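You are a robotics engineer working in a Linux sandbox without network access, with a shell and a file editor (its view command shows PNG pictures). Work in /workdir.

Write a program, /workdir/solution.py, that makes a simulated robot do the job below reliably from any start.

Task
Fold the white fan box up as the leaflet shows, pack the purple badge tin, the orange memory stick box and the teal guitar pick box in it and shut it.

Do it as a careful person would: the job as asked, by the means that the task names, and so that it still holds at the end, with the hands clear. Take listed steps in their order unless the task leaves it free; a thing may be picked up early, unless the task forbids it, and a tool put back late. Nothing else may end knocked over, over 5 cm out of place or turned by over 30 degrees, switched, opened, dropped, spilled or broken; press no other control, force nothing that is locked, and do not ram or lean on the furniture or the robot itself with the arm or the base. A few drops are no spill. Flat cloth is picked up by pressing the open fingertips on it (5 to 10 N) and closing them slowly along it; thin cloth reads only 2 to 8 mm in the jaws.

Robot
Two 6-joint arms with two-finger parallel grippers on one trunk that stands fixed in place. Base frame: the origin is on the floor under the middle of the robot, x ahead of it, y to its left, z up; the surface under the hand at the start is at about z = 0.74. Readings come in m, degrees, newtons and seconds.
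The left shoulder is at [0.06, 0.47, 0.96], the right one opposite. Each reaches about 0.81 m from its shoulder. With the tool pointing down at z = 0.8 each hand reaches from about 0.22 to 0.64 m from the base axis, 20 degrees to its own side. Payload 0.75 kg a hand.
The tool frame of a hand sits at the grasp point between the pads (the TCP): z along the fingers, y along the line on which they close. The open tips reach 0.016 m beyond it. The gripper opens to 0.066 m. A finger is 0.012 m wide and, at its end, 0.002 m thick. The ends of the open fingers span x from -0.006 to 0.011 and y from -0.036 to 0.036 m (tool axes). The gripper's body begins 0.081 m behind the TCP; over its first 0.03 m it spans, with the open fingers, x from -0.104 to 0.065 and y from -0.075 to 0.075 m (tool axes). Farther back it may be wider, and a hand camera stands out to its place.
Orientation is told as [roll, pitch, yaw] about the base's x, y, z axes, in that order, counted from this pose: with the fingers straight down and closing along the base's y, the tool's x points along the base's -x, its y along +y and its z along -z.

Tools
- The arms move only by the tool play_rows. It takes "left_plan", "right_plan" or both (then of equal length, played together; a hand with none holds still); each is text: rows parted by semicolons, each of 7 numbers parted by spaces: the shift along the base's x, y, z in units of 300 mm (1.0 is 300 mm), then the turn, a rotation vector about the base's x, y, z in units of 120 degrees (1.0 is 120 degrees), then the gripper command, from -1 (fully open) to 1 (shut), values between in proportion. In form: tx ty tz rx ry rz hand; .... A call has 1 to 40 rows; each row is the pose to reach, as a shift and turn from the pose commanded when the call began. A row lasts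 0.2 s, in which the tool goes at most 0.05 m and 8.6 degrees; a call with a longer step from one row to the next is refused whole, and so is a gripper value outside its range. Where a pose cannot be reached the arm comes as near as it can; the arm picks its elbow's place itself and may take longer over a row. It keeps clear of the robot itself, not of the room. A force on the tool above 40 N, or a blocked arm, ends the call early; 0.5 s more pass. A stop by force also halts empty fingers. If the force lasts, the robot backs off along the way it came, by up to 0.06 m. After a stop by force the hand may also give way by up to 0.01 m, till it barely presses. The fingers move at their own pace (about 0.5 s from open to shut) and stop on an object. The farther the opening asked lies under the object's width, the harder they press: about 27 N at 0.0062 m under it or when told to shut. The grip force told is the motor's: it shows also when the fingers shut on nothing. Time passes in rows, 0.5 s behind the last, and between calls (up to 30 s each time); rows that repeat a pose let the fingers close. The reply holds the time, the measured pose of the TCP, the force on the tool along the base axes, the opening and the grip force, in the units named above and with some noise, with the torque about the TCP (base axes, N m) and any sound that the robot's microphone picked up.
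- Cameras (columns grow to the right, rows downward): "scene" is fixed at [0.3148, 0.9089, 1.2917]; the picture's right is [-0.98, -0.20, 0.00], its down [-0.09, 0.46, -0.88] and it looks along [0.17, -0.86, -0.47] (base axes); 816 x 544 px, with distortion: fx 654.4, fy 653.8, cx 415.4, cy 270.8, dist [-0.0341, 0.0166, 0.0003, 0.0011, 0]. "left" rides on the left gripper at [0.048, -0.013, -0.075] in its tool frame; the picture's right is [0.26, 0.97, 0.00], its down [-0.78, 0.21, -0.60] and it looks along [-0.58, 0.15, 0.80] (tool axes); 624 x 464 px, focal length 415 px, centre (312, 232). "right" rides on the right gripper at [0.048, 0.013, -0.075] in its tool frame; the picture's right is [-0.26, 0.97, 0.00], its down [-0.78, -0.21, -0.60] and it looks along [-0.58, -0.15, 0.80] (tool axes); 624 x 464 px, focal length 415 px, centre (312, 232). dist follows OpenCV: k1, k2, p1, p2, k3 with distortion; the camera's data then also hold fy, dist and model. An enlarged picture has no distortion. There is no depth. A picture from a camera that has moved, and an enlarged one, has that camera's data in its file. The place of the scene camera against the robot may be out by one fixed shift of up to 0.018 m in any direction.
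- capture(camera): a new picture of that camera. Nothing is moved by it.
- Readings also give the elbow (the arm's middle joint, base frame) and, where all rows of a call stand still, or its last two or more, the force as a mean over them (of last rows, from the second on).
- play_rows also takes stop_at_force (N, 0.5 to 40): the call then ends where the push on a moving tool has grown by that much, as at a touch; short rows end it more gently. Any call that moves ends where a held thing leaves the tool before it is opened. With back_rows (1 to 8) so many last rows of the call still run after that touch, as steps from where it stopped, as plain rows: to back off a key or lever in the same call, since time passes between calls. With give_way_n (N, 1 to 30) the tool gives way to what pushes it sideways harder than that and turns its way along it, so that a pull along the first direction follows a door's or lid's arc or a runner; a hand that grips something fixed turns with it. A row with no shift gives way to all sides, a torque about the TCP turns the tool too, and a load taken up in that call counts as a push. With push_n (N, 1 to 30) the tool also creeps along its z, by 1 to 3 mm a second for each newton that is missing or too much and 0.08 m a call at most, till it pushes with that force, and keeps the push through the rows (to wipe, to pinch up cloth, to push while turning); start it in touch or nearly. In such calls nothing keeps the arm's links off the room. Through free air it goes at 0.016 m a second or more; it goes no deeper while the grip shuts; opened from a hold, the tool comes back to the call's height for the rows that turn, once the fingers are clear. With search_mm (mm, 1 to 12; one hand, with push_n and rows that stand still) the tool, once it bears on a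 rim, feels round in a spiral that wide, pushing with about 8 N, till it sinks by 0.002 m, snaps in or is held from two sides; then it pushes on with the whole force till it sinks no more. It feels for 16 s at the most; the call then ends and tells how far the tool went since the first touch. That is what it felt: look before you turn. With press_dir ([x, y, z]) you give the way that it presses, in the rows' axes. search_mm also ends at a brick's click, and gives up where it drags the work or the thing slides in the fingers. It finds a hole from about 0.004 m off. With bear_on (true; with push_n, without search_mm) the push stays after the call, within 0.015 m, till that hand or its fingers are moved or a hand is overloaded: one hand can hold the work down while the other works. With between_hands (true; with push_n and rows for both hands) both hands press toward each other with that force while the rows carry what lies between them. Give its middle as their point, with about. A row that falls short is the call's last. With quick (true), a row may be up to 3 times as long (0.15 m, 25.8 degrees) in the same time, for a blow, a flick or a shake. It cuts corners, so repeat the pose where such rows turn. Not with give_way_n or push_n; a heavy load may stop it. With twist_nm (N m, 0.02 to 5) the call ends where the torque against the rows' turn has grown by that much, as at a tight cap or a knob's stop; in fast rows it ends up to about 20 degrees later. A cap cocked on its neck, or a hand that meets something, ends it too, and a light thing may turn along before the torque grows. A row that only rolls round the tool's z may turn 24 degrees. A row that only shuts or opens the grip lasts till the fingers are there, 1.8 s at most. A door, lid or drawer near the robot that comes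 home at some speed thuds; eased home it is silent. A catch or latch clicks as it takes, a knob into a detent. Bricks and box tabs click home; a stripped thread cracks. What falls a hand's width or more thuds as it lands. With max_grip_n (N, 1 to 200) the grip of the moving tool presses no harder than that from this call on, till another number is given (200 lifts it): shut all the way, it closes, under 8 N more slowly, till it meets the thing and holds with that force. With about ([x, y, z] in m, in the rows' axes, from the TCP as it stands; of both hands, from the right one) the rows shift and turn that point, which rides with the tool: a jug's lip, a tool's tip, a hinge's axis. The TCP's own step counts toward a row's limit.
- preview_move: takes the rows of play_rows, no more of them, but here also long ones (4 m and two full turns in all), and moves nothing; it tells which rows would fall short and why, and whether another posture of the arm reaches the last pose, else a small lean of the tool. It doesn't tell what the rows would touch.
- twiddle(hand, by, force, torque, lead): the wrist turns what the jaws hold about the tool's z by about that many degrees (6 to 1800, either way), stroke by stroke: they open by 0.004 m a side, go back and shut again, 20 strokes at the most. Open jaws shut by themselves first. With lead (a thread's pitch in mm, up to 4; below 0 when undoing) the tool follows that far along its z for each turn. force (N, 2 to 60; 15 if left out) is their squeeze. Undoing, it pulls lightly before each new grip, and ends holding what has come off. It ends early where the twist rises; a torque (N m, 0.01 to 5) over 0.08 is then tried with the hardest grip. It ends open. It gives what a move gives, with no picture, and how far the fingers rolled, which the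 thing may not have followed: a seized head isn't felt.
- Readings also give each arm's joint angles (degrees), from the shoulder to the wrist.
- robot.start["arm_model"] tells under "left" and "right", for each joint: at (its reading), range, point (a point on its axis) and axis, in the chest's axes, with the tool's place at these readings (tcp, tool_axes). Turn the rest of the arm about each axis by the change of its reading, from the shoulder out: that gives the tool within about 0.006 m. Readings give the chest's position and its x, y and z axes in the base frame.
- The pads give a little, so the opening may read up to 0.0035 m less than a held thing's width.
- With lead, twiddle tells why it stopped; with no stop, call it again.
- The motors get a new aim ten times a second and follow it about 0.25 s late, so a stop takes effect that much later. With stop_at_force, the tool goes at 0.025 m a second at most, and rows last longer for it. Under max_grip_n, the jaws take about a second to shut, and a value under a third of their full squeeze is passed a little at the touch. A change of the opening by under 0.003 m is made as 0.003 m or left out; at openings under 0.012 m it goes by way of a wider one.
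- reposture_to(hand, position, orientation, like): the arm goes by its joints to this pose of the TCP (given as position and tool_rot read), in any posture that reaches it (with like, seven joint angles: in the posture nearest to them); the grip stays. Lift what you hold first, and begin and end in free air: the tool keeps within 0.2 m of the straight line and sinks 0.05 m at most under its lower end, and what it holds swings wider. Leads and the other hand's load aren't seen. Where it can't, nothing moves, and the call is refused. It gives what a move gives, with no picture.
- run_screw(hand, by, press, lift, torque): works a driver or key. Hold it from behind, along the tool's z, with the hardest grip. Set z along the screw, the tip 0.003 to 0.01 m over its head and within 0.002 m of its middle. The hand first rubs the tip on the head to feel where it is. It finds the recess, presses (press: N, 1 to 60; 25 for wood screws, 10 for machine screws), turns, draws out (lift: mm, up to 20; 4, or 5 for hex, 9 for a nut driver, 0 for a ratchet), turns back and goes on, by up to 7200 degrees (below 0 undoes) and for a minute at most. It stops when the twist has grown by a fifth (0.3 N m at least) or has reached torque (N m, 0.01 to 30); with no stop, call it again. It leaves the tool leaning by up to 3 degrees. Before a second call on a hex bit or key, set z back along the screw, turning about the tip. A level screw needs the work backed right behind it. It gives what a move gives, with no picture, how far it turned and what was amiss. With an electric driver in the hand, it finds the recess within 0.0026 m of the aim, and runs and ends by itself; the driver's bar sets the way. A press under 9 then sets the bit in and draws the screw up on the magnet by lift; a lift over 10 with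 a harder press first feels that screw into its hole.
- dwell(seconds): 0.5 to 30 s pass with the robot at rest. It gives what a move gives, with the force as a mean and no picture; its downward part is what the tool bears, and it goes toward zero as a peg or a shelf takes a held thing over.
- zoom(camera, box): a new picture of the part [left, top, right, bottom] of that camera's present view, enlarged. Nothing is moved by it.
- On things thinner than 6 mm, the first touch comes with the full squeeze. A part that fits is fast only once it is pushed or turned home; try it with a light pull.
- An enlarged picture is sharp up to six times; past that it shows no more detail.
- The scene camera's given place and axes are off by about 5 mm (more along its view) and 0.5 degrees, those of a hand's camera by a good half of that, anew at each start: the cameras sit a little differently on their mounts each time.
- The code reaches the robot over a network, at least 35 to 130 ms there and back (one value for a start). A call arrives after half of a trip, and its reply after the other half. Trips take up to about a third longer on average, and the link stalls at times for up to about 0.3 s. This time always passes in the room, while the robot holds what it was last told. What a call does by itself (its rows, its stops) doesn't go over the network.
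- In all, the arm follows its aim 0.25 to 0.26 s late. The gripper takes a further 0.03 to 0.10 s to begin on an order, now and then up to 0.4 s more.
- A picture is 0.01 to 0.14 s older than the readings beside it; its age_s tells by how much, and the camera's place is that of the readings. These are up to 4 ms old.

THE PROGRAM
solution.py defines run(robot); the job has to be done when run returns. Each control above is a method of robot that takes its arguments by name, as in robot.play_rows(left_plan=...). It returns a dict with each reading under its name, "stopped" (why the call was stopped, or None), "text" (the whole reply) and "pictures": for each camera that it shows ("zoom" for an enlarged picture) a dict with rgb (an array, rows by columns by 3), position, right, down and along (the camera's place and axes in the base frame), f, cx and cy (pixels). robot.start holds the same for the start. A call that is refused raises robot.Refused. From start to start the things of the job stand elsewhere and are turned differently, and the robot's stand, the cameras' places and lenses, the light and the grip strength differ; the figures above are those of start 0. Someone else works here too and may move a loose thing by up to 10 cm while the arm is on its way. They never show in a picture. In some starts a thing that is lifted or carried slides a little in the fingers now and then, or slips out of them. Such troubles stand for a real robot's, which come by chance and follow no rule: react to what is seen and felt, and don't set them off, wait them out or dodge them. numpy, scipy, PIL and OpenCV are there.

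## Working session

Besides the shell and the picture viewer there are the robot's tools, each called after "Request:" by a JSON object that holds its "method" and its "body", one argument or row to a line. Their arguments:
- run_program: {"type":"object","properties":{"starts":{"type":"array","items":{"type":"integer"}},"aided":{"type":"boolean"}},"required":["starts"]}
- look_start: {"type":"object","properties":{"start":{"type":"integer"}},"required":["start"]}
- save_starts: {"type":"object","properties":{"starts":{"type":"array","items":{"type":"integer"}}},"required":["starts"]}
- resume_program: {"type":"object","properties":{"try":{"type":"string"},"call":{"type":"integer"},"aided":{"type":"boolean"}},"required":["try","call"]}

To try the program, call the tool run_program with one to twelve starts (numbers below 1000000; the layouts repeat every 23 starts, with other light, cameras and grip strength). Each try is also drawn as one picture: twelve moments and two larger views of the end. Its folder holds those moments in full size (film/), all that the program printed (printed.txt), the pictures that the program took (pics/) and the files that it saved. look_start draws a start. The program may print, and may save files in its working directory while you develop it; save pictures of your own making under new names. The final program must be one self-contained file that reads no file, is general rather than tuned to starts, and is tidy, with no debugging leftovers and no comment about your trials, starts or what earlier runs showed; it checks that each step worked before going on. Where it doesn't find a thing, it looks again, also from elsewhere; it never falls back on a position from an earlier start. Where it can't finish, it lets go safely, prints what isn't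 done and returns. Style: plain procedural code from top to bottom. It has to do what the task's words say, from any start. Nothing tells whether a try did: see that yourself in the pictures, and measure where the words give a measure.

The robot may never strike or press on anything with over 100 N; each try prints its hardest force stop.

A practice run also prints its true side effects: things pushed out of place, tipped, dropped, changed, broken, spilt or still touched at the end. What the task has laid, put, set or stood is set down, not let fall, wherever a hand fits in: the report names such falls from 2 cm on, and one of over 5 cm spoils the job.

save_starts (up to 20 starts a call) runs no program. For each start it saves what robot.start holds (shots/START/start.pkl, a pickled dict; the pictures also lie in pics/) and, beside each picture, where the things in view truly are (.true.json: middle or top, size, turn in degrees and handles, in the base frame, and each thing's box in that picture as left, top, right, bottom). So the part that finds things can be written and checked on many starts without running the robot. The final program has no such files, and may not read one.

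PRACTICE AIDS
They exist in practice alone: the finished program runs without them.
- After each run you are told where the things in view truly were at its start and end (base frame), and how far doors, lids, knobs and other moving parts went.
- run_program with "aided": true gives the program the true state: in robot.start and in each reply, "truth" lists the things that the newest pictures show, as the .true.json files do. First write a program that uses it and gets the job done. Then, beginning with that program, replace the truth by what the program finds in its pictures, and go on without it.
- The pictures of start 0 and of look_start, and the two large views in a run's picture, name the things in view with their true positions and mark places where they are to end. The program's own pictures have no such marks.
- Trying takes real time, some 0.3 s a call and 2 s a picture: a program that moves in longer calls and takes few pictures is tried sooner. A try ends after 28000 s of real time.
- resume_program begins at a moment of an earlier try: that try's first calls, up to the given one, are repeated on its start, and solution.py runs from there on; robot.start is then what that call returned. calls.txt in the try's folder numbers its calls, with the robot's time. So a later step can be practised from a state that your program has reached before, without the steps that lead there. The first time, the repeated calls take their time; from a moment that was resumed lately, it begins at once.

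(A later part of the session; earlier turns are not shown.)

```bash
cd /workdir && ls -la . src dev runs && head -c 5000 runs/009_start19/printed.txt
```

```text
.:
total 64
drwxr-xr-x  8 agent agent  4096 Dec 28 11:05 .
drwxr-xr-x 22 root  root   4096 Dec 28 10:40 ..
drwxr-xr-x  2 agent agent  4096 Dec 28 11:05 dev
drwxr-xr-x  2 agent agent  4096 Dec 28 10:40 pics
drwxr-xr-x 12 agent agent  4096 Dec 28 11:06 runs
drwxr-xr-x 22 agent agent  4096 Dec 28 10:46 shots
-rw-r--r--  1 agent agent 32509 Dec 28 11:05 solution.py
drwxr-xr-x  2 agent agent  4096 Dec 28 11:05 src
drwxr-xr-x  3 agent agent  4096 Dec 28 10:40 start0

dev:
total 8992
drwxr-xr-x 2 agent agent    4096 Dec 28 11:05 .
drwxr-xr-x 8 agent agent    4096 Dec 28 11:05 ..
-rw-r--r-- 1 agent agent 2021632 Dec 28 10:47 all0.png
-rw-r--r-- 1 agent agent    2882 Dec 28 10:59 ba.py
-rw-r--r-- 1 agent agent    3691 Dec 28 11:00 ba2.py
-rw-r--r-- 1 agent agent    5020 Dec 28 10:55 base.py
-rw-r--r-- 1 agent agent     378 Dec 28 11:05 build.py
-rw-r--r-- 1 agent agent    9442 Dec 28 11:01 card.py
-rw-r--r-- 1 agent agent    1194 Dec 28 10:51 e1.py
-rw-r--r-- 1 agent agent    1139 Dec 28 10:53 e2.py
-rw-r--r-- 1 agent agent    1087 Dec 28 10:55 e3.py
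-rw-r--r-- 1 agent agent     957 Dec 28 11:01 e4.py
-rw-r--r-- 1 agent agent    1038 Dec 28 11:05 e5.py
-rw-r--r-- 1 agent agent 1021013 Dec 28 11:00 fits.pkl
-rw-r--r-- 1 agent agent    1294 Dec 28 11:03 fr.py
-rw-r--r-- 1 agent agent     950 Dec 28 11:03 fr2.py
-rw-r--r-- 1 agent agent 2455330 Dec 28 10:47 leaf.png
-rw-r--r-- 1 agent agent     860 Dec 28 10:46 m1.py
-rw-r--r-- 1 agent agent     179 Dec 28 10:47 m2.py
-rw-r--r-- 1 agent agent     375 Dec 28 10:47 m3.py
-rw-r--r-- 1 agent agent     919 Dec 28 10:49 m4.py
-rw-r--r-- 1 agent agent     893 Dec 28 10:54 mont.py
-rw-r--r-- 1 agent agent 1391974 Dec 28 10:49 rect.png
-rw-r--r-- 1 agent agent 2219657 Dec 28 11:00 v.png

runs:
total 48
drwxr-xr-x 12 agent agent 4096 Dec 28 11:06 .
drwxr-xr-x  8 agent agent 4096 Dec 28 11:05 ..
drwxr-xr-x  4 agent agent 4096 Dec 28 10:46 002_start0
drwxr-xr-x  4 agent agent 4096 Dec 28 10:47 003_start2
drwxr-xr-x  4 agent agent 4096 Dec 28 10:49 004_start0
drwxr-xr-x  4 agent agent 4096 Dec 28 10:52 005_start13
drwxr-xr-x  4 agent agent 4096 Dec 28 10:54 006_start19
drwxr-xr-x  4 agent agent 4096 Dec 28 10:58 007_start13
drwxr-xr-x  4 agent agent 4096 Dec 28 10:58 007_start19
drwxr-xr-x  4 agent agent 4096 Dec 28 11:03 008_start13
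drwxr-xr-x  4 agent agent 4096 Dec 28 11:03 008_start19
drwxr-xr-x  4 agent agent 4096 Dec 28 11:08 009_start19

src:
total 48
drwxr-xr-x 2 agent agent  4096 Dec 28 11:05 .
drwxr-xr-x 8 agent agent  4096 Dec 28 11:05 ..
-rw-r--r-- 1 agent agent 10166 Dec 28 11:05 a_arm.py
-rw-r--r-- 1 agent agent 16492 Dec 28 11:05 b_card.py
-rw-r--r-- 1 agent agent  1930 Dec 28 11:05 c_cal.py
-rw-r--r-- 1 agent agent  2872 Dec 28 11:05 z_dev.py
resync t1 box [355.  93. 740.] -80  | tip [-20.2 -16.7 219.8] err [0. 0. 0.] F [2. 2. 2.] gap 66.0/0N
resync t2 box [355.  93. 740.] -80  | tip [392.5   6.3 251.9] err [0. 0. 0.] F [0. 0. 0.] gap 66.0/0N
left 0.8520671834625323 [ 0.62 -0.08  0.35 -3.77  1.   -1.16] [0.4  0.13 0.15 0.06 0.08 0.31] [ 0.35  2.21  4.53 -2.41  3.25  2.78] [0.43 0.44 0.48 1.22 3.1  4.02]
right 0.787243947858473 [ 1.63  0.31 -0.59 -3.36 -0.79  1.07] [0.32 0.17 0.21 0.08 0.09 0.32] [ 0.66 -0.33  5.    1.18  3.51  2.97] [0.46 0.44 0.72 1.19 3.08 4.02]
0.7612293144208038 [17.66  0.2   6.9  -9.22 -8.27 -4.52]
cal t79 box [355.  93. 740.] -80 
[355.25  94.79 739.5 ] -80.08819727032845
SAVED state call 39
z15 t84 box [355.  93. 740.] -80  | tip [-2.2 -2.1 13.1] err [-2.2 -2.1 -1.9] F [ 2. -0.  3.] gap 0.0/24N
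  settled t86 box [355.  93. 740.] -80  | tip [ 1.2  0.5 14.3] err [ 1.2  0.5 -0.7] F [ 8.  5. -4.] gap 0.0/24N
z8 t87 box [355.  93. 740.] -80  | tip [ 0.  -0.2  5.8] err [ 0.  -0.2 -2.2] F [2. 1. 3.] gap 0.0/24N
  settled t90 box [355.  93. 740.] -80  | tip [0.4 1.4 7.9] err [ 0.4  1.4 -0.1] F [ 4.  2. -3.] gap 0.0/25N
z6 t90 box [355.  93. 740.] -80  | tip [-0.1  0.7  4.7] err [-0.1  0.7 -1.3] F [1. 1. 3.] gap 0.0/25N
z5 t91 box [355.  93. 740.] -80  | tip [-1.5 -0.8  4.2] err [-1.5 -0.8 -0.8] F [ 5.  2. -3.] gap 0.0/25N
z4 t92 box [355.  93. 740.] -80  | tip [-1.1 -0.8  4.2] err [-1.1 -0.8  0.2] F [-3. -1.  2.] gap 0.0/25N
z3 t93 box [355.  93. 740.] -80  | tip [-0.4 -0.2  3.3] err [-0.4 -0.2  0.3] F [-4. -1.  8.] gap 0.0/25N
z2 t94 box [355.  93. 740.] -80  | tip [-0.4 -0.1  3.3] err [-0.4 -0.1  1.3] F [-4. -2.  9.] gap 0.0/24N
z1 t95 box [355.  93. 740.] -80  | tip [-0.3 -0.1  3.3] err [-0.3 -0.1  2.3] F [-5. -3. 12.] gap 0.0/24N
z0 t96 box [356.  93. 740.] -80  | tip [0.3 0.6 3.4] err [0.3 0.6 3.4] F [-2. -1. 16.] gap 0.0/25N
z3 t96 box [356.  93. 740.] -80  | tip [0.3 0.5 3.6] err [0.3 0.5 0.6] F [-0. -0.  6.] gap 0.0/25N
z5 t97 box [356.  93. 740.] -80  | tip [-1.9 -0.8  3.7] err [-1.9 -0.8 -1.3] F [ 4.  2. -4.] gap 0.0/25N
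z10 t98 box [356.  93. 740.] -80  | tip [-1.7 -0.5  6.9] err [-1.7 -0.5 -3.1] F [ 5.  2. -5.] gap 0.0/24N
  settled t100 box [356.  93. 740.] -80  | tip [-0.4  0.6 10. ] err [-0.4  0.6 -0. ] F [ 3.  1. -5.] gap 0.0/26N
z15 t104 box [356.  93. 740.] -80  | tip [-51.  149.5  11.8] err [-1.  -0.5 -3.2] F [2. 1. 2.] gap 0.0/25N
  settled t106 box [356.  93. 740.] -80  | tip [-50.3 149.7  14.6] err [-0.3 -0.3 -0.4] F [ 4.  5. -3.] gap 0.0/25N
z8 t106 box [356.  93. 740.] -80  | tip [-51.4 148.9   5.6] err [-1.4 -1.1 -2.4] F [-0. -1.  3.] gap 0.0/25N
  settled t109 box [356.  93. 740.] -80  | tip [-53.1 148.1   7.7] err [-3.1 -1.9 -0.3] F [ 6.  6. -5.] gap 0.0/25N
z6 t110 box [356.  93. 740.] -80  | tip [-51.  149.9   3.4] err [-1.  -0.1 -2.6] F [-6. -7.  4.] gap 0.0/25N
z5 t110 box [356.  93. 740.] -80  | tip [-50.4 150.4   3.5] err [-0.4  0.4 -1.5] F [ 8.  8. -2.] gap 0.0/25N
z4 t111 box [356.  93. 740.] -80  | tip [-51.1 149.9   3.6] err [-1.1 -0.1 -0.4] F [-3. -3. -2.] gap 0.0/24N
z3 t112 box [356.  92. 740.] -81  | tip [-49.9 151.1   3.4] err [0.1 1.1 0.4] F [-7. -8.  4.] gap 0.0/25N
z2 t113 box [356.  92. 740.] -81  | tip [-49.7 151.3   3.2] err [0.3 1.3 1.2] F [-3. -4.  9.] gap 0.0/25N
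z1 t114 box [356.  92. 740.] -81  | tip [-49.7 151.3   3.1] err [0.3 1.3 2.1] F [ 2.  4. 13.] gap 0.0/24N
z0 t115 box [357.  92. 740.] -81  | tip [-49.7 151.3   3.2] err [0.3 1.3 3.2] F [-9. -9. 11.] gap 0.0/24N
z3 t116 box [356.  92. 740.] -80  | tip [-50.6 150.2   3.5] err [-0.6  0.2  0.5] F [ 9.  9. -2.] gap 0.0/25N
z5 t116 box [356.  93. 740.] -80  | tip [-50.3 149.4   4.3] err [-0.3 -0.6 -0.7] F [-1. -1. -3.] gap 0.0/24N
z10 t117 box [356.  93. 740.] -80  | tip [-49.5 150.    7.3] err [ 0.5  0.1 -2.7] F [ 8.  9. -4.] gap 0.0/25N
  settled t120 box [356.  93. 740.] -80  | tip [-48.5 152.8  11.6] err [1.5 2.8 1.6] F [-1. -0. -1.] gap 0.0/25N
```

```bash
cd /workdir && cat src/a_arm.py
```

```text
import numpy as np
import cv2
from scipy.spatial.transform import Rotation

UP = np.array([0.0, 0.0, 1.0])
DOWN = np.diag([-1.0, 1.0, -1.0])
HANDS = ('left', 'right')
TABLE = 0.74
OPEN = 0.066
TIP = 0.016
JOINTS = [0, 1, 3, 4, 5, 6]
STATE = {}
ARM = {h: {} for h in HANDS}


class Stuck(Exception):
    """A step could not be done."""


# ---------------------------------------------------------------- poses

def sin(deg):
    return np.sin(np.radians(deg))


def cos(deg):
    return np.cos(np.radians(deg))


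def unit(v):
    return np.asarray(v, float) / np.linalg.norm(v)


def exp(w):
    return cv2.Rodrigues(np.asarray(w, float))[0]


def log(R):
    return Rotation.from_matrix(R).as_rotvec()


def rot(axis, deg):
    return exp(unit(axis) * np.radians(deg))


def pose(p=(0, 0, 0), R=np.eye(3)):
    T = np.eye(4)
    T[:3, :3], T[:3, 3] = R, p
    return T


def inv(T):
    return pose(-T[:3, :3].T @ T[:3, 3], T[:3, :3].T)


def apply(T, X):
    return np.asarray(X, float) @ T[:3, :3].T + T[:3, 3]


def turn_about(point, axis, deg):
    R = rot(axis, deg)
    return pose(np.asarray(point, float) - R @ point, R)


def between(A, B, t):
    return pose(A[:3, 3] + (B[:3, 3] - A[:3, 3]) * t, exp(log(B[:3, :3] @ A[:3, :3].T) * t) @ A[:3, :3])


def apart(A, B):
    """Distance and angle in degrees between two poses."""
    return np.linalg.norm(A[:3, 3] - B[:3, 3]), np.degrees(np.linalg.norm(log(A[:3, :3] @ B[:3, :3].T)))


def axes(z, y):
    """Tool orientation with the fingers along z, closing along y."""
    z = unit(z)
    y = unit(np.asarray(y, float) - z * np.dot(y, z))
    return np.column_stack([np.cross(y, z), y, z])


# ---------------------------------------------------------------- arms

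def chain(h, q):
    """Tool pose, Jacobian and joint places for joint angles q."""
    m = ARM[h]
    T, turns, points = m['chest'], [], []
    for axis, point, angle in zip(m['axis'], m['point'], q - m['at']):
        turns.append(T[:3, :3] @ axis)
        points.append(T[:3, :3] @ point + T[:3, 3])
        R = exp(axis * np.radians(angle))
        T = T @ pose(point - R @ point, R)
    T = T @ m['tool']
    turns, points = np.array(turns), np.array(points)
    return T, np.vstack([np.cross(turns, T[:3, 3] - points).T, turns.T]), points


def fk(h, q):
    return chain(h, q)[0]


def ik(h, T, q):
    """Joint angles near q for tool pose T, or None."""
    q = np.array(q, float)
    for _ in range(40):
        F, J, _ = chain(h, q)
        e = np.r_[T[:3, 3] - F[:3, 3], cv2.Rodrigues(T[:3, :3] @ F[:3, :3].T)[0].ravel()]
        if np.abs(e).max() < 2e-5:
            return q
        d = np.degrees(np.linalg.solve(J.T @ J + 1e-6 * np.eye(6), J.T @ e))
        q += d * min(1, 25 / np.abs(d).max())
    return None


def joint_room(h, q):
    """Degrees left to the nearest joint limit or singular posture; below 0 if q is not usable."""
    if q is None:
        return -99.0
    low, high = ARM[h]['range'].T
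    return min((q - low - 6).min(), (high - 6 - q).min(), q[2] - 22, 158 - q[2], abs(q[4]) - 8)


def postures(h, T):
    """The usable elbow-up joint angles for tool pose T."""
    found = []
    wrist = T[:3, 3] - .2 * T[:3, 2] - apply(ARM[h]['chest'], ARM[h]['point'][1])
    if not .12 < np.linalg.norm(wrist) < .59:
        return found
    waist = np.degrees(np.arctan2(wrist[1], wrist[0])) * ARM[h]['axis'][0][2]
    for roll in (-90, 90):
        q = ik(h, T, [waist, 25, 90, 0, 60, roll])
        if q is not None:
            break
    if q is not None:
        for flip in (q, q * [1, 1, 1, 1, -1, 1] + [0, 0, 0, 180, 0, 180]):
            flip = (flip + 180) % 360 - 180
            if joint_room(h, flip) > 0:
                found.append(flip)
    return found


def weight_torque(h, q):
    T, J, points = chain(h, q)
    masses = ((1, .8, (points[1] + points[2]) / 2), (2, .6, (points[2] + points[4]) / 2), (4, .9, points[4] + .08 * T[:3, 2]),
              (5, .1, points[4] + .09 * T[:3, 2] - .07 * T[:3, 0]))
    return np.array([sum(np.cross(c - points[j], -9.81 * m * UP) @ J[3:, j] for k, m, c in masses if k >= j) for j in range(6)])


def servo_error(h, q):
    """Per joint, in degrees: how far it sags under the arm's weight, and how far friction makes it trail."""
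    g = weight_torque(h, q)
    return g * [0, -.11, -.11, .3, -.15, -4], np.array([.18, .27 + .07 * abs(g[1]), .38, .18, .22, .15])


def read_pose(h):
    r = STATE['reply']
    return pose(r[h + '_position'], Rotation.from_euler('xyz', r[h + '_tool_rot'], degrees=True).as_matrix() @ DOWN)


def read_joints(h):
    q = np.array(STATE['reply'][h + '_joint angles'])[JOINTS]
    fine = ik(h, read_pose(h), q)
    return q if fine is None or np.abs(fine - q).max() > .5 else fine


def joints(h):
    return read_joints(h) + ARM[h]['offset']


def tool(h):
    return fk(h, joints(h))


def aim(h):
    return fk(h, ARM[h]['q'])


def force(h):
    return np.array(STATE['reply'].get(h + '_mean force', STATE['reply'][h + '_ft_force']))


def opening(h):
    return STATE['reply'][h + '_finger_gap']


def set_up(robot):
    start = robot.start
    STATE.update(robot=robot, reply=start)
    for h in HANDS:
        m = start['arm_model'][h]
        ARM[h].update({k: np.array(m[k], float)[JOINTS] for k in ('at', 'range', 'point', 'axis')})
        ARM[h].update(chest=pose(start['chest position'], np.array(start['chest axes']).T), offset=np.zeros(6), gap=OPEN,
                      tool=pose(m['tcp'], exp(log(np.array(m['tool_axes']).T))), trim=np.zeros(6))
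        ARM[h]['axis'] /= np.linalg.norm(ARM[h]['axis'], axis=1)[:, None]
        ARM[h]['q'] = read_joints(h)
        ARM[h]['sent'] = fk(h, ARM[h]['q'] + servo_error(h, ARM[h]['q'])[0])


def send(plans, **options):
    """Play rows given as commanded poses and openings. False if the call ended early."""
    rows = {}
    for h, plan in plans.items():
        last = ARM[h]['sent']
        rows[h + '_plan'] = ';'.join(' '.join('%.6f' % x for x in np.r_[
            (T[:3, 3] - last[:3, 3]) / .3, np.degrees(log(T[:3, :3] @ last[:3, :3].T)) / 120,
            np.clip(1 - 2 * gap / OPEN, -1, 1)]) for T, gap in plan)
    reply = STATE['reply'] = STATE['robot'].play_rows(**rows, **options)
    ended = bool(reply['stopped']) or 'out of reach' in reply['text']
    for h, plan in plans.items():
        ARM[h]['sent'], ARM[h]['gap'] = plan[-1]
        if ended:
            ARM[h]['sent'], ARM[h]['q'] = read_pose(h), joints(h)
    if ended:
        print('ENDED', [l for l in reply['text'].split('\n') if 'stopped' in l or 'reach' in l])  # DEV
    return not ended


def play(plans, **options):
    """Take the hands through lists of (true joint angles, opening), making up for sag and friction."""
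    count = max(len(p) for p in plans.values())
    commands = {}
    for h, plan in plans.items():
        before, way, commands[h] = joints(h), np.zeros(6), []
        for q, gap in plan + plan[-1:] * (count - len(plan)):
            if np.abs(q - before).max() > 1e-3:
                way = np.clip((q - before) / .06, -1, 1)
            sag, friction = servo_error(h, q)
            commands[h].append((fk(h, q - ARM[h]['offset'] + sag + way * friction + ARM[h]['trim']), gap))
            before = q
        ARM[h]['q'] = before
    limit = 2.9 if options.get('quick') else .97
    rows = {h: [] for h in plans}
    for i in range(count):
        last = {h: rows[h][-1][0] if rows[h] else ARM[h]['sent'] for h in plans}
        n = max(int(max(np.divide(apart(last[h], commands[h][i][0]), (.05, 8.6))) / limit) + 1 for h in plans)
        for h in plans:
            rows[h] += [(between(last[h], commands[h][i][0], (k + 1) / n), commands[h][i][1]) for k in range(n)]
    total = len(next(iter(rows.values())))
    return all(send({h: r[k:k + 40] for h, r in rows.items()}, **options) for k in range(0, total, 40))


def line(h, poses, gap=None, step=.03, turn=6.5, start=None):
    """A plan along straight lines through these tool poses."""
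    q = ARM[h]['q'] if start is None else start
    A, plan = fk(h, q), []
    for B in poses:
        n = int(max(np.divide(apart(A, B), (step, turn))) + .999) or 1
        for i in range(n):
            q = ik(h, between(A, B, (i + 1) / n), q)
            if joint_room(h, q) < -4:
                raise Stuck('the %s arm does not reach' % h)
            plan.append((q, ARM[h]['gap'] if gap is None else gap))
        A = B
    return plan


def swing(h, goal, gap=None, start=None):
    """A plan straight through joint space."""
    q = ARM[h]['q'] if start is None else start
    way = [fk(h, q + (goal - q) * t) for t in np.linspace(0, 1, 9)]
    n = int(8 * max(max(np.divide(apart(A, B), (.04, 8))) for A, B in zip(way, way[1:]))) + 1
    return [(q + (goal - q) * (i + 1) / n, ARM[h]['gap'] if gap is None else gap) for i in range(n)]


def move(h, poses, gap=None, step=.03, turn=6.5, **options):
    return play({h: line(h, poses, gap, step, turn)}, **options)


def grip(h, gap, **options):
    return send({h: [(ARM[h]['sent'], gap)]}, **options)


def settle(h, tolerance=.0007, tries=3):
    """Nudge the command until the hand is where it is meant to be."""
    for _ in range(tries):
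        off = ARM[h]['q'] - joints(h)
        if np.linalg.norm(apply(aim(h), TIP * UP) - apply(tool(h), TIP * UP)) < tolerance and np.abs(off).max() < .6:
            return
        sag, friction = servo_error(h, ARM[h]['q'])
        rest = read_joints(h) + sag
        lead = ik(h, ARM[h]['sent'], rest) - rest
        way = np.sign(off) * (np.abs(off) > .04)
        lead = np.where(way == 0, lead, way * np.maximum(way * lead, .85 * friction) + off)
        send({h: [(fk(h, rest + lead), ARM[h]['gap'])]})


def resync(h):
    """Make the commanded pose known again by giving it outright, in free air."""
    q = read_joints(h)
    T = fk(h, q + servo_error(h, q)[0])
    turn = Rotation.from_matrix(T[:3, :3] @ DOWN).as_euler('xyz', degrees=True)
    STATE['reply'] = STATE['robot'].reposture_to(hand=h, position=T[:3, 3].tolist(), orientation=turn.tolist(),
                                                 like=STATE['reply'][h + '_joint angles'])
    ARM[h]['sent'], ARM[h]['q'] = T, joints(h)
```

```bash
cd /workdir && cat src/b_card.py src/c_cal.py src/z_dev.py dev/e5.py dev/build.py
```

```text
# ---------------------------------------------------------------- the box as a model
# Box frame: origin on the table under the middle of the floor panel, u to the box's right,
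# v towards the lid, z up. Outlines are those of the flat blank, in mm.
THICK = 0.003
DIM = {'side':131.7,'sv': 66.4, 'eu0': 89.5, 'eu1': 129.8, 'fe': 124.6, 'fc': 104.2, 'ec': 119.8, 'be': 118.1, 'bc': 98.0, 'wall': 86.9, 'top': 83.9, 'iw': 81.0, 'iv': 164.3, 'lid': 82.8, 'lv': 242.3, 'wu': 119.2, 'w0': 119.9, 'w1': 159.7, 'w2': 221.0, 'w3': 235.1, 'wa': 122.4, 'wb': 91.8, 'wc': 133.2, 'wd': 103.8, 't0': 77.4, 't1': 65.7, 'tv': 278.7}


def make_panels(d):
    """name: (parent, hinge point, hinge axis, outline, indices of the outline's creased sides)"""
    def both(pts):
        return pts + [(-u, v) for u, v in pts[::-1]]
    panels = {
        'floor': (None, (0, 0), (1, 0), both([(86.5, -69), (86.5, 69)]), (0, 1, 2, 3)),
        'front': ('floor', (0, -69), (-1, 0), both([(d['wall'], -114), (d['wall'], -69)]), (1, 3)),
        'top': ('front', (0, -114), (-1, 0), both([(d['top'], -121), (d['top'], -114)]), (1, 3)),
        'inner': ('top', (0, -121), (-1, 0), both([(d['iw'], -d['iv']), (d['top'], -121)]), (1,)),
        'back': ('floor', (0, 69), (1, 0), both([(d['wall'], 69), (d['wall'], 114.2)]), (1, 3)),
        'lid': ('back', (0, 114.2), (1, 0), both([(d['lid'], 114.2), (d['lid'], d['lv'])]), (0, 1, 2, 3)),
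        'tuck': ('lid', (0, d['lv']), (1, 0), both([(d['t0'], d['lv']), (d['t1'], d['tv'])]), (3,))}
    for name, s in (('L', -1), ('R', 1)):
        def flip(pts):
            return [(s * u, v) for u, v in pts]
        panels['side' + name] = ('floor', (s * 86.5, 0), (0, -s), flip(
            [(86.5, -d['sv']), (d['side'], -d['sv']), (d['side'], d['sv']), (86.5, d['sv'])]), (0, 2, 3))
        panels['front_ear' + name] = ('side' + name, (0, -65.8), (-1, 0), flip(
            [(d['eu0'], -d['fe']), (d['ec'], -d['fe']), (d['eu1'], -d['fc']), (d['eu1'], -65.8), (d['eu0'], -65.8)]), (3,))
        panels['back_ear' + name] = ('side' + name, (0, 65.8), (1, 0), flip(
            [(d['eu0'], d['be']), (d['ec'], d['be']), (d['eu1'], d['bc']), (d['eu1'], 65.8), (d['eu0'], 65.8)]), (3,))
        panels['wing' + name] = ('lid', (s * 82.3, 0), (0, -s), flip(
            [(d['lid'], d['w0']), (d['wb'], d['wa']), (d['wd'], d['wc']), (d['wu'], d['w1']), (d['wu'], d['w2']),
             (d['lid'], d['w3'])]), (5,))
    return panels


PANELS = make_panels(DIM)


def panel_poses(angles):
    """Pose of every panel (flat coordinates to box frame) for these crease angles."""
    out = {}
    for name, (parent, point, axis, _, _) in PANELS.items():
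        p = np.r_[np.array(point) / 1000, THICK / 2]
        R = rot(np.r_[axis, 0], angles.get(name, 0.0))
        out[name] = (out[parent] if parent else np.eye(4)) @ pose(p - R @ p, R)
    return out


def prism(outline):
    """Half-spaces (n, c) with n.x <= c of a panel: its cut sides, then its upper and lower face."""
    a = np.array(outline, float) / 1000
    e = np.roll(a, -1, 0) - a
    n = np.column_stack([e[:, 1], -e[:, 0]]) / np.linalg.norm(e, axis=1)[:, None]
    n *= np.sign(((a - a.mean(0)) * n).sum(1))[:, None]
    return (np.vstack([np.column_stack([n, 0 * n[:, 0]]), UP, -UP]), np.r_[(n * a).sum(1), THICK, 0.0])


def cast(eye, rays, normals, offsets):
    """Where rays enter a convex body: distance (inf for a miss) and index of the face."""
    along = rays @ normals.T
    with np.errstate(divide='ignore', invalid='ignore'):
        t = (offsets - normals @ eye) / along
    enter = np.where(along < 0, t, -np.inf)
    near, far = enter.max(1), np.where(along > 0, t, np.inf).min(1)
    return np.where((near < far) & (near > 0), near, np.inf), enter.argmax(1)


def finger_points(gap, s):
    """Corners of one finger in the tool frame; s is the side it is on."""
    rings = ((.016, .0065, 0, .002), (-.034, .025, .004, .024), (-.049, .030, .006, .028), (-.085, .022, .007, .028))
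    return np.array([(x * w + .002 * s, s * (gap / 2 + y), z) for z, w, y0, y1 in rings for x in (-1, 1) for y in (y0, y1)])


def camera_pose(pic):
    return pose(pic['position'], exp(log(np.column_stack([pic['right'], pic['down'], pic['along']]))))


def project(pic, C, X):
    """Pixels and depths of points X for a camera at pose C."""
    q = (X - C[:3, 3]) @ C[:3, :3]
    z = np.maximum(q[:, 2], 1e-4)
    return np.column_stack([q[:, 0] / z * pic['f'] + pic['cx'], q[:, 1] / z * pic['f'] + pic['cy']]), q[:, 2]


def pixel_rays(pic, C, px):
    return np.column_stack([(px[:, 0] - pic['cx']) / pic['f'], (px[:, 1] - pic['cy']) / pic['f'], np.ones(len(px))]) @ C[:3, :3].T


def edge_samples(spacing=.004):
    """Points along the panels' rims on both faces: panel, point, direction, side index, face height."""
    out = []
    for i, (_, _, _, outline, _) in enumerate(PANELS.values()):
        a = np.array(outline, float) / 1000
        for k in range(len(a)):
            e = a[(k + 1) % len(a)] - a[k]
            n = max(1, int(np.linalg.norm(e) / spacing))
            for t in (np.arange(n) + .5) / n:
                out += [np.r_[i, a[k] + e * t, z, e / np.linalg.norm(e), 0, k] for z in (0, THICK)]
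    return np.array(out)


def what_is_seen(poses, eye, rays):
    """For each ray the depth, the panel hit (-1: none) and whether it is hit on a cut side."""
    depth, panel, cut = np.full(len(rays), np.inf), np.full(len(rays), -1), np.zeros(len(rays), bool)
    for i, (name, (_, _, _, outline, creases)) in enumerate(PANELS.items()):
        T = poses[name]
        t, face = cast(T[:3, :3].T @ (eye - T[:3, 3]), rays @ T[:3, :3], *prism(outline))
        nearer = t < depth
        depth[nearer], panel[nearer] = t[nearer], i
        cut[nearer] = ((face < len(outline)) & ~np.isin(face, creases))[nearer]
    return depth, panel, cut


def visible_edges(pic, C, angles, samples):
    """The model's rim points that show as card against a cut edge (kind 0) or against the table (kind 1)."""
    poses = panel_poses(angles)
    T = np.array(list(poses.values()))[samples[:, 0].astype(int)]
    X = np.einsum('nij,nj->ni', T[:, :3, :3], samples[:, 1:4]) + T[:, :3, 3]
    px, z = project(pic, C, X)
    tangent = project(pic, C, X + 1e-4 * np.einsum('nij,nj->ni', T[:, :3, :3], samples[:, 4:7]))[0] - px
    normal = tangent[:, ::-1] * [1, -1] / (np.linalg.norm(tangent, axis=1)[:, None] + 1e-12)
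    h, w = pic['rgb'].shape[:2]
    keep = (z > .02) & (px[:, 0] > 3) & (px[:, 0] < w - 4) & (px[:, 1] > 3) & (px[:, 1] < h - 4)
    samples, X, px, z, normal = samples[keep], X[keep], px[keep], z[keep], normal[keep]
    da, pa, ca = what_is_seen(poses, C[:3, 3], pixel_rays(pic, C, px + 1.3 * normal))
    db, pb, cb = what_is_seen(poses, C[:3, 3], pixel_rays(pic, C, px - 1.3 * normal))
    white_a, white_b = (pa >= 0) & ~ca, (pb >= 0) & ~cb
    own = ((pa == samples[:, 0]) | (pb == samples[:, 0])) & (np.minimum(da, db) > z - .004)
    edge = what_is_seen(poses, C[:3, 3], pixel_rays(pic, C, px))[0] > z - .0012
    keep = own & edge & (white_a != white_b)
    normal[white_a] *= -1
    kind = np.where(ca | cb, 0, 1)
    return samples[keep], normal[keep], kind[keep]


def channels(pic):
    """Log brightness and greenness of a picture, kept with it."""
    if 'channels' not in pic:
        rgb = cv2.GaussianBlur(pic['rgb'].astype(np.float32), (0, 0), .7)
        pic['channels'] = np.log(rgb.mean(2) + 25), np.log(rgb[..., 1] + 12) - np.log(rgb[..., 0] + 12)
    return pic['channels']


def profiles(image, px, normal, reach):
    s = np.arange(-reach, reach + .01, .5)
    at = (px[:, None] + s[None, :, None] * normal[:, None]).astype(np.float32)
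    return cv2.remap(image, at[..., 0], at[..., 1], cv2.INTER_LINEAR, borderMode=cv2.BORDER_REPLICATE), s


def edge_response(pic, px, normal, kind, reach):
    """How much each place along the normals looks like the expected edge (0 to about 1)."""
    light, green = channels(pic)
    l, s = profiles(light, px, normal, reach + 2)
    g, _ = profiles(green, px, normal, reach + 2)
    hidden, _ = profiles(pic['hidden'], px, normal, reach + 2)
    dark, greener = l[:, :-8] - l[:, 8:], g[:, 8:] - g[:, :-8]
    fine = np.where(kind[:, None] == 0, l[:, 3:-5] - l[:, 5:-3], (g[:, 5:-3] - g[:, 3:-5]) * 2 + .5 * (l[:, 3:-5] - l[:, 5:-3]))
    strength = np.where(kind[:, None] == 0, dark / .7, np.maximum(greener / .2, (dark - .5) / .7))
    strength = np.clip(strength, 0, 1) * (hidden[:, 4:-4] < .01) * np.clip((pic['table_green'] - g[:, :-8]) / .1, 0, 1)
    return strength, fine, s[4:-4]


def find_edges(pic, px, normal, kind, reach):
    """Offset along each normal of the best edge nearby, and its strength."""
    strength, fine, s = edge_response(pic, px, normal, kind, reach)
    peak = np.zeros(fine.shape, bool)
    peak[:, 1:-1] = (fine[:, 1:-1] >= fine[:, :-2]) & (fine[:, 1:-1] > fine[:, 2:])
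    score = strength * peak * np.exp(-.5 * (s / (.8 * reach)) ** 2) * np.sqrt(np.clip(fine / .3, 0, 1))
    k = np.clip(score.argmax(1), 1, len(s) - 2)
    i = np.arange(len(k))
    a, b, c = fine[i, k - 1], fine[i, k], fine[i, k + 1]
    return s[k] + .25 * np.clip((a - c) / np.minimum(a - 2 * b + c, -1e-6), -1, 1), strength[i, k] * (score[i, k] > .05)


def model_points(samples, angles):
    T = np.array(list(panel_poses(angles).values()))[samples[:, 0].astype(int)]
    return np.einsum('nij,nj->ni', T[:, :3, :3], samples[:, 1:4]) + T[:, :3, 3]


# ---------------------------------------------------------------- fitting the model to pictures

BOX = {'pose': None, 'angles': {}}
SAMPLES = edge_samples()
SEEN = {'scene': np.zeros(6), 'left': np.zeros(6), 'right': np.zeros(6)}


def shifted(x):
    return pose(x[:3], exp(x[3:]))


def hide_body(mask, pic, C, points):
    """Mark the convex hull of these points, as far as it lies ahead of the camera."""
    local = apply(inv(C), points)
    ahead, behind = local[local[:, 2] > .01], local[local[:, 2] <= .01]
    if len(ahead) and len(behind):
        t = (ahead[:, None, 2] - .01) / (ahead[:, None, 2] - behind[None, :, 2])
        ahead = np.vstack([ahead, (ahead[:, None] + t[..., None] * (behind[None] - ahead[:, None])).reshape(-1, 3)])
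    if len(ahead) > 2:
        cv2.fillConvexPoly(mask, cv2.convexHull(project(pic, np.eye(4), ahead)[0].astype(np.int32)), 1)


def corners(x, y, z):
    return np.array([(a, b, c) for a in x for b in y for c in z], float)


def arm_bodies(h, q, gap):
    """The arm as clouds of points whose hulls cover it: two fingers, then the rest."""
    T, _, points = chain(h, q)
    hand = [finger_points(gap, -1), finger_points(gap, 1), corners((-.03, .03), (-.075, .075), (-.11, -.081)),
            corners((.03, .067), (-.027, .027), (-.105, -.07)), corners((-.106, 0), (-.025, .025), (-.15, -.1)),
            corners((-.035, .035), (-.03, .03), (-.22, -.1))]
    cube = corners(*[(-.03, .03)] * 3)
    return [apply(T, b) for b in hand] + [np.vstack([points[a] + cube, points[b] + cube]) for a, b in ((4, 2), (2, 0))]


def view_pose(view, offset=None, mount=None):
    """Where the camera of a picture truly was."""
    cam = view['camera']
    mount = SEEN[cam] if mount is None else mount
    if cam == 'scene':
        return camera_pose(view) @ shifted(mount)
    return fk(cam, view['q'] + (ARM[cam]['offset'] if offset is None else offset)) @ view['mount'] @ shifted(mount)


def as_view(pic, cam):
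    """A picture with what is needed to place it, and with the robot's own parts marked."""
    view = dict(pic, camera=cam, table_green=.15)
    if cam != 'scene':
        view['q'] = read_joints(cam)
        view['mount'] = inv(fk(cam, view['q'])) @ camera_pose(pic)
    C, mask = view_pose(view), np.zeros(pic['rgb'].shape[:2], np.uint8)
    for h in HANDS:
        for body in arm_bodies(h, joints(h), opening(h))[:2 if h == cam else None]:
            hide_body(mask, view, C, body)
    black = (cv2.GaussianBlur(pic['rgb'].max(2), (0, 0), 1) < 70).astype(np.uint8)
    black = cv2.morphologyEx(black, cv2.MORPH_OPEN, np.ones((17, 17), np.uint8)) & cv2.dilate(mask, np.ones((61, 61), np.uint8))
    view['hidden'] = cv2.dilate(mask | black, np.ones((13, 13), np.uint8)).astype(np.float32)
    VIEWS.append((view, dict(BOX['angles']), BOX['pose'], STATE['reply'].get('truth')))  # DEV
    return view


def look(cam):
    return as_view(STATE['robot'].capture(camera=cam)['pictures'][cam], cam)


def look_from_afar(centre, radius):
    """An enlarged picture of the scene camera around a point."""
    pic = STATE['robot'].start['pictures']['scene'] if 'scene' not in STATE else STATE['scene']
    (at,), (depth,) = project(pic, camera_pose(pic) @ shifted(SEEN['scene']), np.array([centre]))
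    size = np.array(pic['rgb'].shape[1::-1])
    half = np.minimum(np.array([1, size[1] / size[0]]) * max(radius / depth * pic['f'], size[0] / 12), size / 2)
    at = np.clip(at, half, size - half)
    box = [int(x) for x in np.r_[at - half, at + half]]
    return as_view(STATE['robot'].zoom(camera='scene', box=box)['pictures']['zoom'], 'scene')


def fit(views, spread, reaches):
    """Fit the box to the edges in these pictures. spread names what may change, and by about how much:
    'box' (6 numbers), creases (degrees), a camera's mount or an arm's joint offsets. Returns the share of
    each panel's expected edge points that was found, and how many were expected."""
    blocks, sigma = {}, []
    slack = [.0007] * 3 + [.0025] * 3
    for key, s in list(spread.items()) + [(i, slack) for i in range(len(views))]:
        s = np.atleast_1d(s)
        blocks[key] = np.arange(len(sigma), len(sigma) + len(s))
        sigma += list(s)
    sigma = np.array(sigma, float)
    x = np.zeros(len(sigma))

    def part(x, key, size=6):
        return x[blocks[key]] if key in blocks else np.zeros(size)

    def angles_of(x):
        return {name: BOX['angles'].get(name, 0.0) + part(x, name, 1)[0] for name in PANELS}

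    def eye(x, i):
        cam = views[i]['camera']
        offset = None if cam == 'scene' else ARM[cam]['offset'] + part(x, cam + ' joints')
        C = view_pose(views[i], offset, SEEN[cam] + part(x, cam))
        return inv(BOX['pose'] @ shifted(part(x, 'box'))) @ C @ shifted(part(x, i))

    creases = [k for k in blocks if k in PANELS]
    for reach in reaches:
        H, g = np.eye(len(x)), -x / sigma
        found, wanted = np.zeros(len(PANELS)), np.zeros(len(PANELS))
        angles = angles_of(x)
        for i, view in enumerate(views):
            C = eye(x, i)
            samples, normal, kind = visible_edges(view, C, angles, SAMPLES)
            X = model_points(samples, angles)
            px, depth = project(view, C, X)
            free = view['hidden'][px[:, 1].astype(int), px[:, 0].astype(int)] == 0
            if free.sum() < 3:
                continue
            samples, normal, kind, X, px, depth = (a[free] for a in (samples, normal, kind, X, px, depth))
            per_mm = view['f'] / depth / 1000
            search = np.clip(reach * np.median(per_mm), 2.5, 70)
            d, strength = find_edges(view, px, normal, kind, np.round(search))
            np.add.at(wanted, samples[:, 0].astype(int), 1)
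            np.add.at(found, samples[:, 0].astype(int), (strength > .4) & (np.abs(d) < np.maximum(1.5, per_mm)))
            J = np.zeros((len(d), len(x)))
            for key in [k for k in ('box', view['camera'], view['camera'] + ' joints', i) if k in blocks] + creases:
                for j in blocks[key]:
                    y = x.copy()
                    y[j] += sigma[j] * 1e-3
                    moved = project(view, C, model_points(samples, angles_of(y))) if key in PANELS else project(view, eye(y, i), X)
                    J[:, j] = ((moved[0] - px) * normal).sum(1) * 1e3
            weight = (strength > .4) / (1 + (4 * d / search) ** 2) / (search / 2) ** 2
            H += J.T @ (J * weight[:, None])
            g += J.T @ (weight * d)
        x += sigma * np.linalg.solve(H, g)
    BOX['angles'] = angles_of(x)
    BOX['pose'] = BOX['pose'] @ shifted(part(x, 'box'))
    for cam in SEEN:
        SEEN[cam] = SEEN[cam] + part(x, cam)
    for h in HANDS:
        ARM[h]['offset'] = ARM[h]['offset'] + part(x, h + ' joints')
        ARM[h]['q'] = ARM[h]['q'] + part(x, h + ' joints')
    doubt = sigma * np.sqrt(np.diag(np.linalg.inv(H)))
    return dict(share=found.sum() / max(wanted.sum(), 1), found=dict(zip(PANELS, found)), wanted=dict(zip(PANELS, wanted)),
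                doubt={key: doubt[j] for key, j in blocks.items()})


ON_TABLE = np.array([1, 1, .01, .002, .002, 6])
JOINT_DOUBT = [.8, .8, .8, 2.5, 1.5, 2.0]
MOUNT_DOUBT = [.003] * 3 + [.005] * 3


def viewing_posture(h, target, distance, tilt, heading, spin):
    """Joint angles with which the hand's camera looks at a point from this far, tilted towards a heading."""
    R = rot([-sin(heading), cos(heading), 0], -tilt) @ rot(UP, spin) @ DOWN
    ray = unit([-.45, .1 if h == 'left' else -.1, .9])
    T = pose(target - R @ (np.array([.048, 0, -.075]) + ray * distance), R)
    found = [q for q in postures(h, T) if q[4] > 0 and abs(q[3]) < 80]
    return found[0] if found and T[2, 3] > TABLE + .09 else None


def calibrate(h, count=8):
    """Look at the flat blank from several postures and work out the arm's joint offsets and its camera's place."""
    rng = np.random.default_rng(1)
    options = []
    for _ in range(400):
        target = apply(BOX['pose'], [rng.uniform(-.06, .06), rng.uniform(-.08, .12), 0])
        q = viewing_posture(h, target, rng.uniform(.2, .36), rng.uniform(0, 45), rng.uniform(0, 360), rng.uniform(-150, 150))
        if q is not None and unit(target - apply(fk(h, q), [.048, 0, -.075]))[2] < -.6 and joint_room(h, q) > 6:
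            options.append(q)
    chosen = [min(options, key=lambda q: np.abs(q - ARM[h]['q']).sum())]
    while len(chosen) < count:
        chosen.append(max(options, key=lambda q: min(np.linalg.norm((q - c) * [2, 1, 1, 1.5, 1.5, .7]) for c in chosen)))
    views, first = [], (ARM[h]['offset'], SEEN[h])
    while chosen:
        q = chosen.pop(int(np.argmin([np.abs(c - ARM[h]['q']).max() for c in chosen])))
        play({h: swing(h, q)})
        views.append(look(h))
    r = fit(views, {'box': ON_TABLE * .004, h + ' joints': JOINT_DOUBT, h: MOUNT_DOUBT}, (25, 18, 12, 8, 5, 3, 2, 1.5, 1, 1))
    print(h, r['share'], ARM[h]['offset'], r['doubt'][h + ' joints'], SEEN[h] * 1000, r['doubt'][h] * 1000)  # DEV
    return views


import pickle
np.set_printoptions(precision=2,suppress=True,linewidth=200)
VIEWS=[]
NAMES={'left side':'sideL','right side':'sideR','left front ear':'front_earL','right front ear':'front_earR','left back ear':'back_earL','right back ear':'back_earR','front wall':'front','wall top':'top','inner wall':'inner','back wall':'back','lid':'lid','left lid wing':'wingL','right lid wing':'wingR'}
SHORT={'sideL':'sL','sideR':'sR','front_earL':'feL','front_earR':'feR','back_earL':'beL','back_earR':'beR','front':'F','top':'T','inner':'I','back':'B','lid':'Lid','wingL':'wL','wingR':'wR','tuck':'tk'}
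def true_state(tr=None):
    tr=tr or STATE['reply'].get('truth') or [];B=None;a={};tilt=0
    for t in tr:
        if t['name']=='white fan box':B=pose(t['centre'][:2]+[t['centre'][2]-.0015],rot(UP,t['yaw']));tilt=t['tilt']
        elif 'now' in t and t['name'].startswith('white fan box'):a[NAMES.get(t['name'][14:],'tuck')]=t['now']
    return B,a,tilt
def fmt(a):return ' '.join('%s=%.0f'%(SHORT[k],a[k]) for k in SHORT if k in a and abs(a[k])>.5)
def yaw_of(B):return np.degrees(np.arctan2(B[1,0],B[0,0]))
def say(tag='',h=None,off=(0,0,TIP)):
    B,a,tilt=true_state();r=STATE['reply']
    s='%s t%.0f'%(tag,r['time_s'])
    if B is not None:s+=' box %s %.0f%s %s'%((B[:3,3]*1000).round(0),yaw_of(B),' tilt %s'%tilt if tilt else '',fmt(a))
    if h:s+=' | tip %s err %s F %s gap %.1f/%.0fN'%((apply(inv(BOX['pose'])@tool(h),off)*1000).round(1),(inv(BOX['pose'])[:3,:3]@(apply(tool(h),off)-apply(aim(h),off))*1000).round(1),(BOX['pose'][:3,:3].T@force(h)).round(0),opening(h)*1000,r[h+'_grip_force'])
    print(s,*[l for l in r['text'].split('\n') if not l.startswith(('left_','right_','chest','time','left joints','right joints','stops so'))])
def save(name='state'):
    pickle.dump((ARM,BOX,SEEN,{k:v for k,v in STATE.items() if k not in('robot','reply')}),open(name+'.pkl','wb'))
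    print('SAVED',name,'call',STATE['robot']._n)
def save_views():
    pickle.dump(([({k:v for k,v in w.items() if k!='channels'}|{'hidden':w['hidden'].astype('u1')},a,b,t) for w,a,b,t in VIEWS],ARM,SEEN,BOX),open('views.pkl','wb'))
def load(robot,blob):
    import base64,zlib
    a,b,s,st=pickle.loads(zlib.decompress(base64.b64decode(blob)))
    for h in HANDS:ARM[h].update(a[h])
    BOX.update(b);SEEN.update(s);STATE.update(st);STATE.update(robot=robot,reply=robot.start)
def overlay(view,name=None):
    C=inv(BOX['pose'])@view_pose(view);im=view['rgb'][...,::-1].copy();im[view['hidden']>0]//=2
    sm,n,kind=visible_edges(view,C,BOX['angles'],SAMPLES);px,_=project(view,C,model_points(sm,BOX['angles']))
    for p,k in zip(px,kind):cv2.circle(im,tuple((p*16).astype(int)),18,(0,0,255) if k else (255,255,0),-1,cv2.LINE_AA,4)
    if name:cv2.imwrite('o_%03d_%s.png'%(STATE['robot']._n,name),im)
    return im
def snap(r=.2,v=0):return look_from_afar(apply(BOX['pose'],[0,v,.04]),r)
def run(robot):
    set_up(robot);BOX['pose']=true_state()[0]
    STATE['scene']={k:(np.zeros(v.shape,'u1') if k=='rgb' else v) for k,v in robot.start['pictures']['scene'].items()}
    for h in HANDS:resync(h);say('resync',h)
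    park={h:postures(h,pose([.3,s*.35,1.05],DOWN))[0] for h,s in (('left',1),('right',-1))}
    play({h:swing(h,park[h]) for h in HANDS})
    for h in HANDS:
        v=calibrate(h);overlay(v[-1],h);play({h:swing(h,park[h])})
    v=snap(.3,.05);print(fit([v],{'scene':[.012]*3+[.01]*3},(25,18,12,8,5,3,2,1.5,1))['share'],SEEN['scene']*1000);overlay(v,'scene')
    say('cal');print(BOX['pose'][:3,3]*1000,yaw_of(BOX['pose']));save();save_views()
    h='left'
    for u,v in ((0,0),(-.05,.15)):
        R=BOX['pose'][:3,:3]@axes(-UP,[-1,0,0])
        P=lambda z:pose(apply(BOX['pose'],[u,v,z+TIP]),R)
        move(h,[P(.05)],0)
        for z in (.015,.008,.006,.005,.004,.003,.002,.001,0,.003,.005,.01):
            move(h,[P(z)],step=.01);say('z%.0f'%(z*1000),h)
            if z>.007:settle(h);say('  settled',h)
import sys,glob,base64,zlib
# build.py experiment.py [state.pkl]
s=''.join(open(f).read() for f in sorted(glob.glob('/workdir/src/*.py')))
if len(sys.argv)>2:s+='\nBLOB=%r\n'%base64.b64encode(zlib.compress(open(glob.glob(sys.argv[2])[0],'rb').read()))
else:s+='\nBLOB=None\n'
s+=open(sys.argv[1]).read()
compile(s,'solution.py','exec');open('/workdir/solution.py','w').write(s)
```

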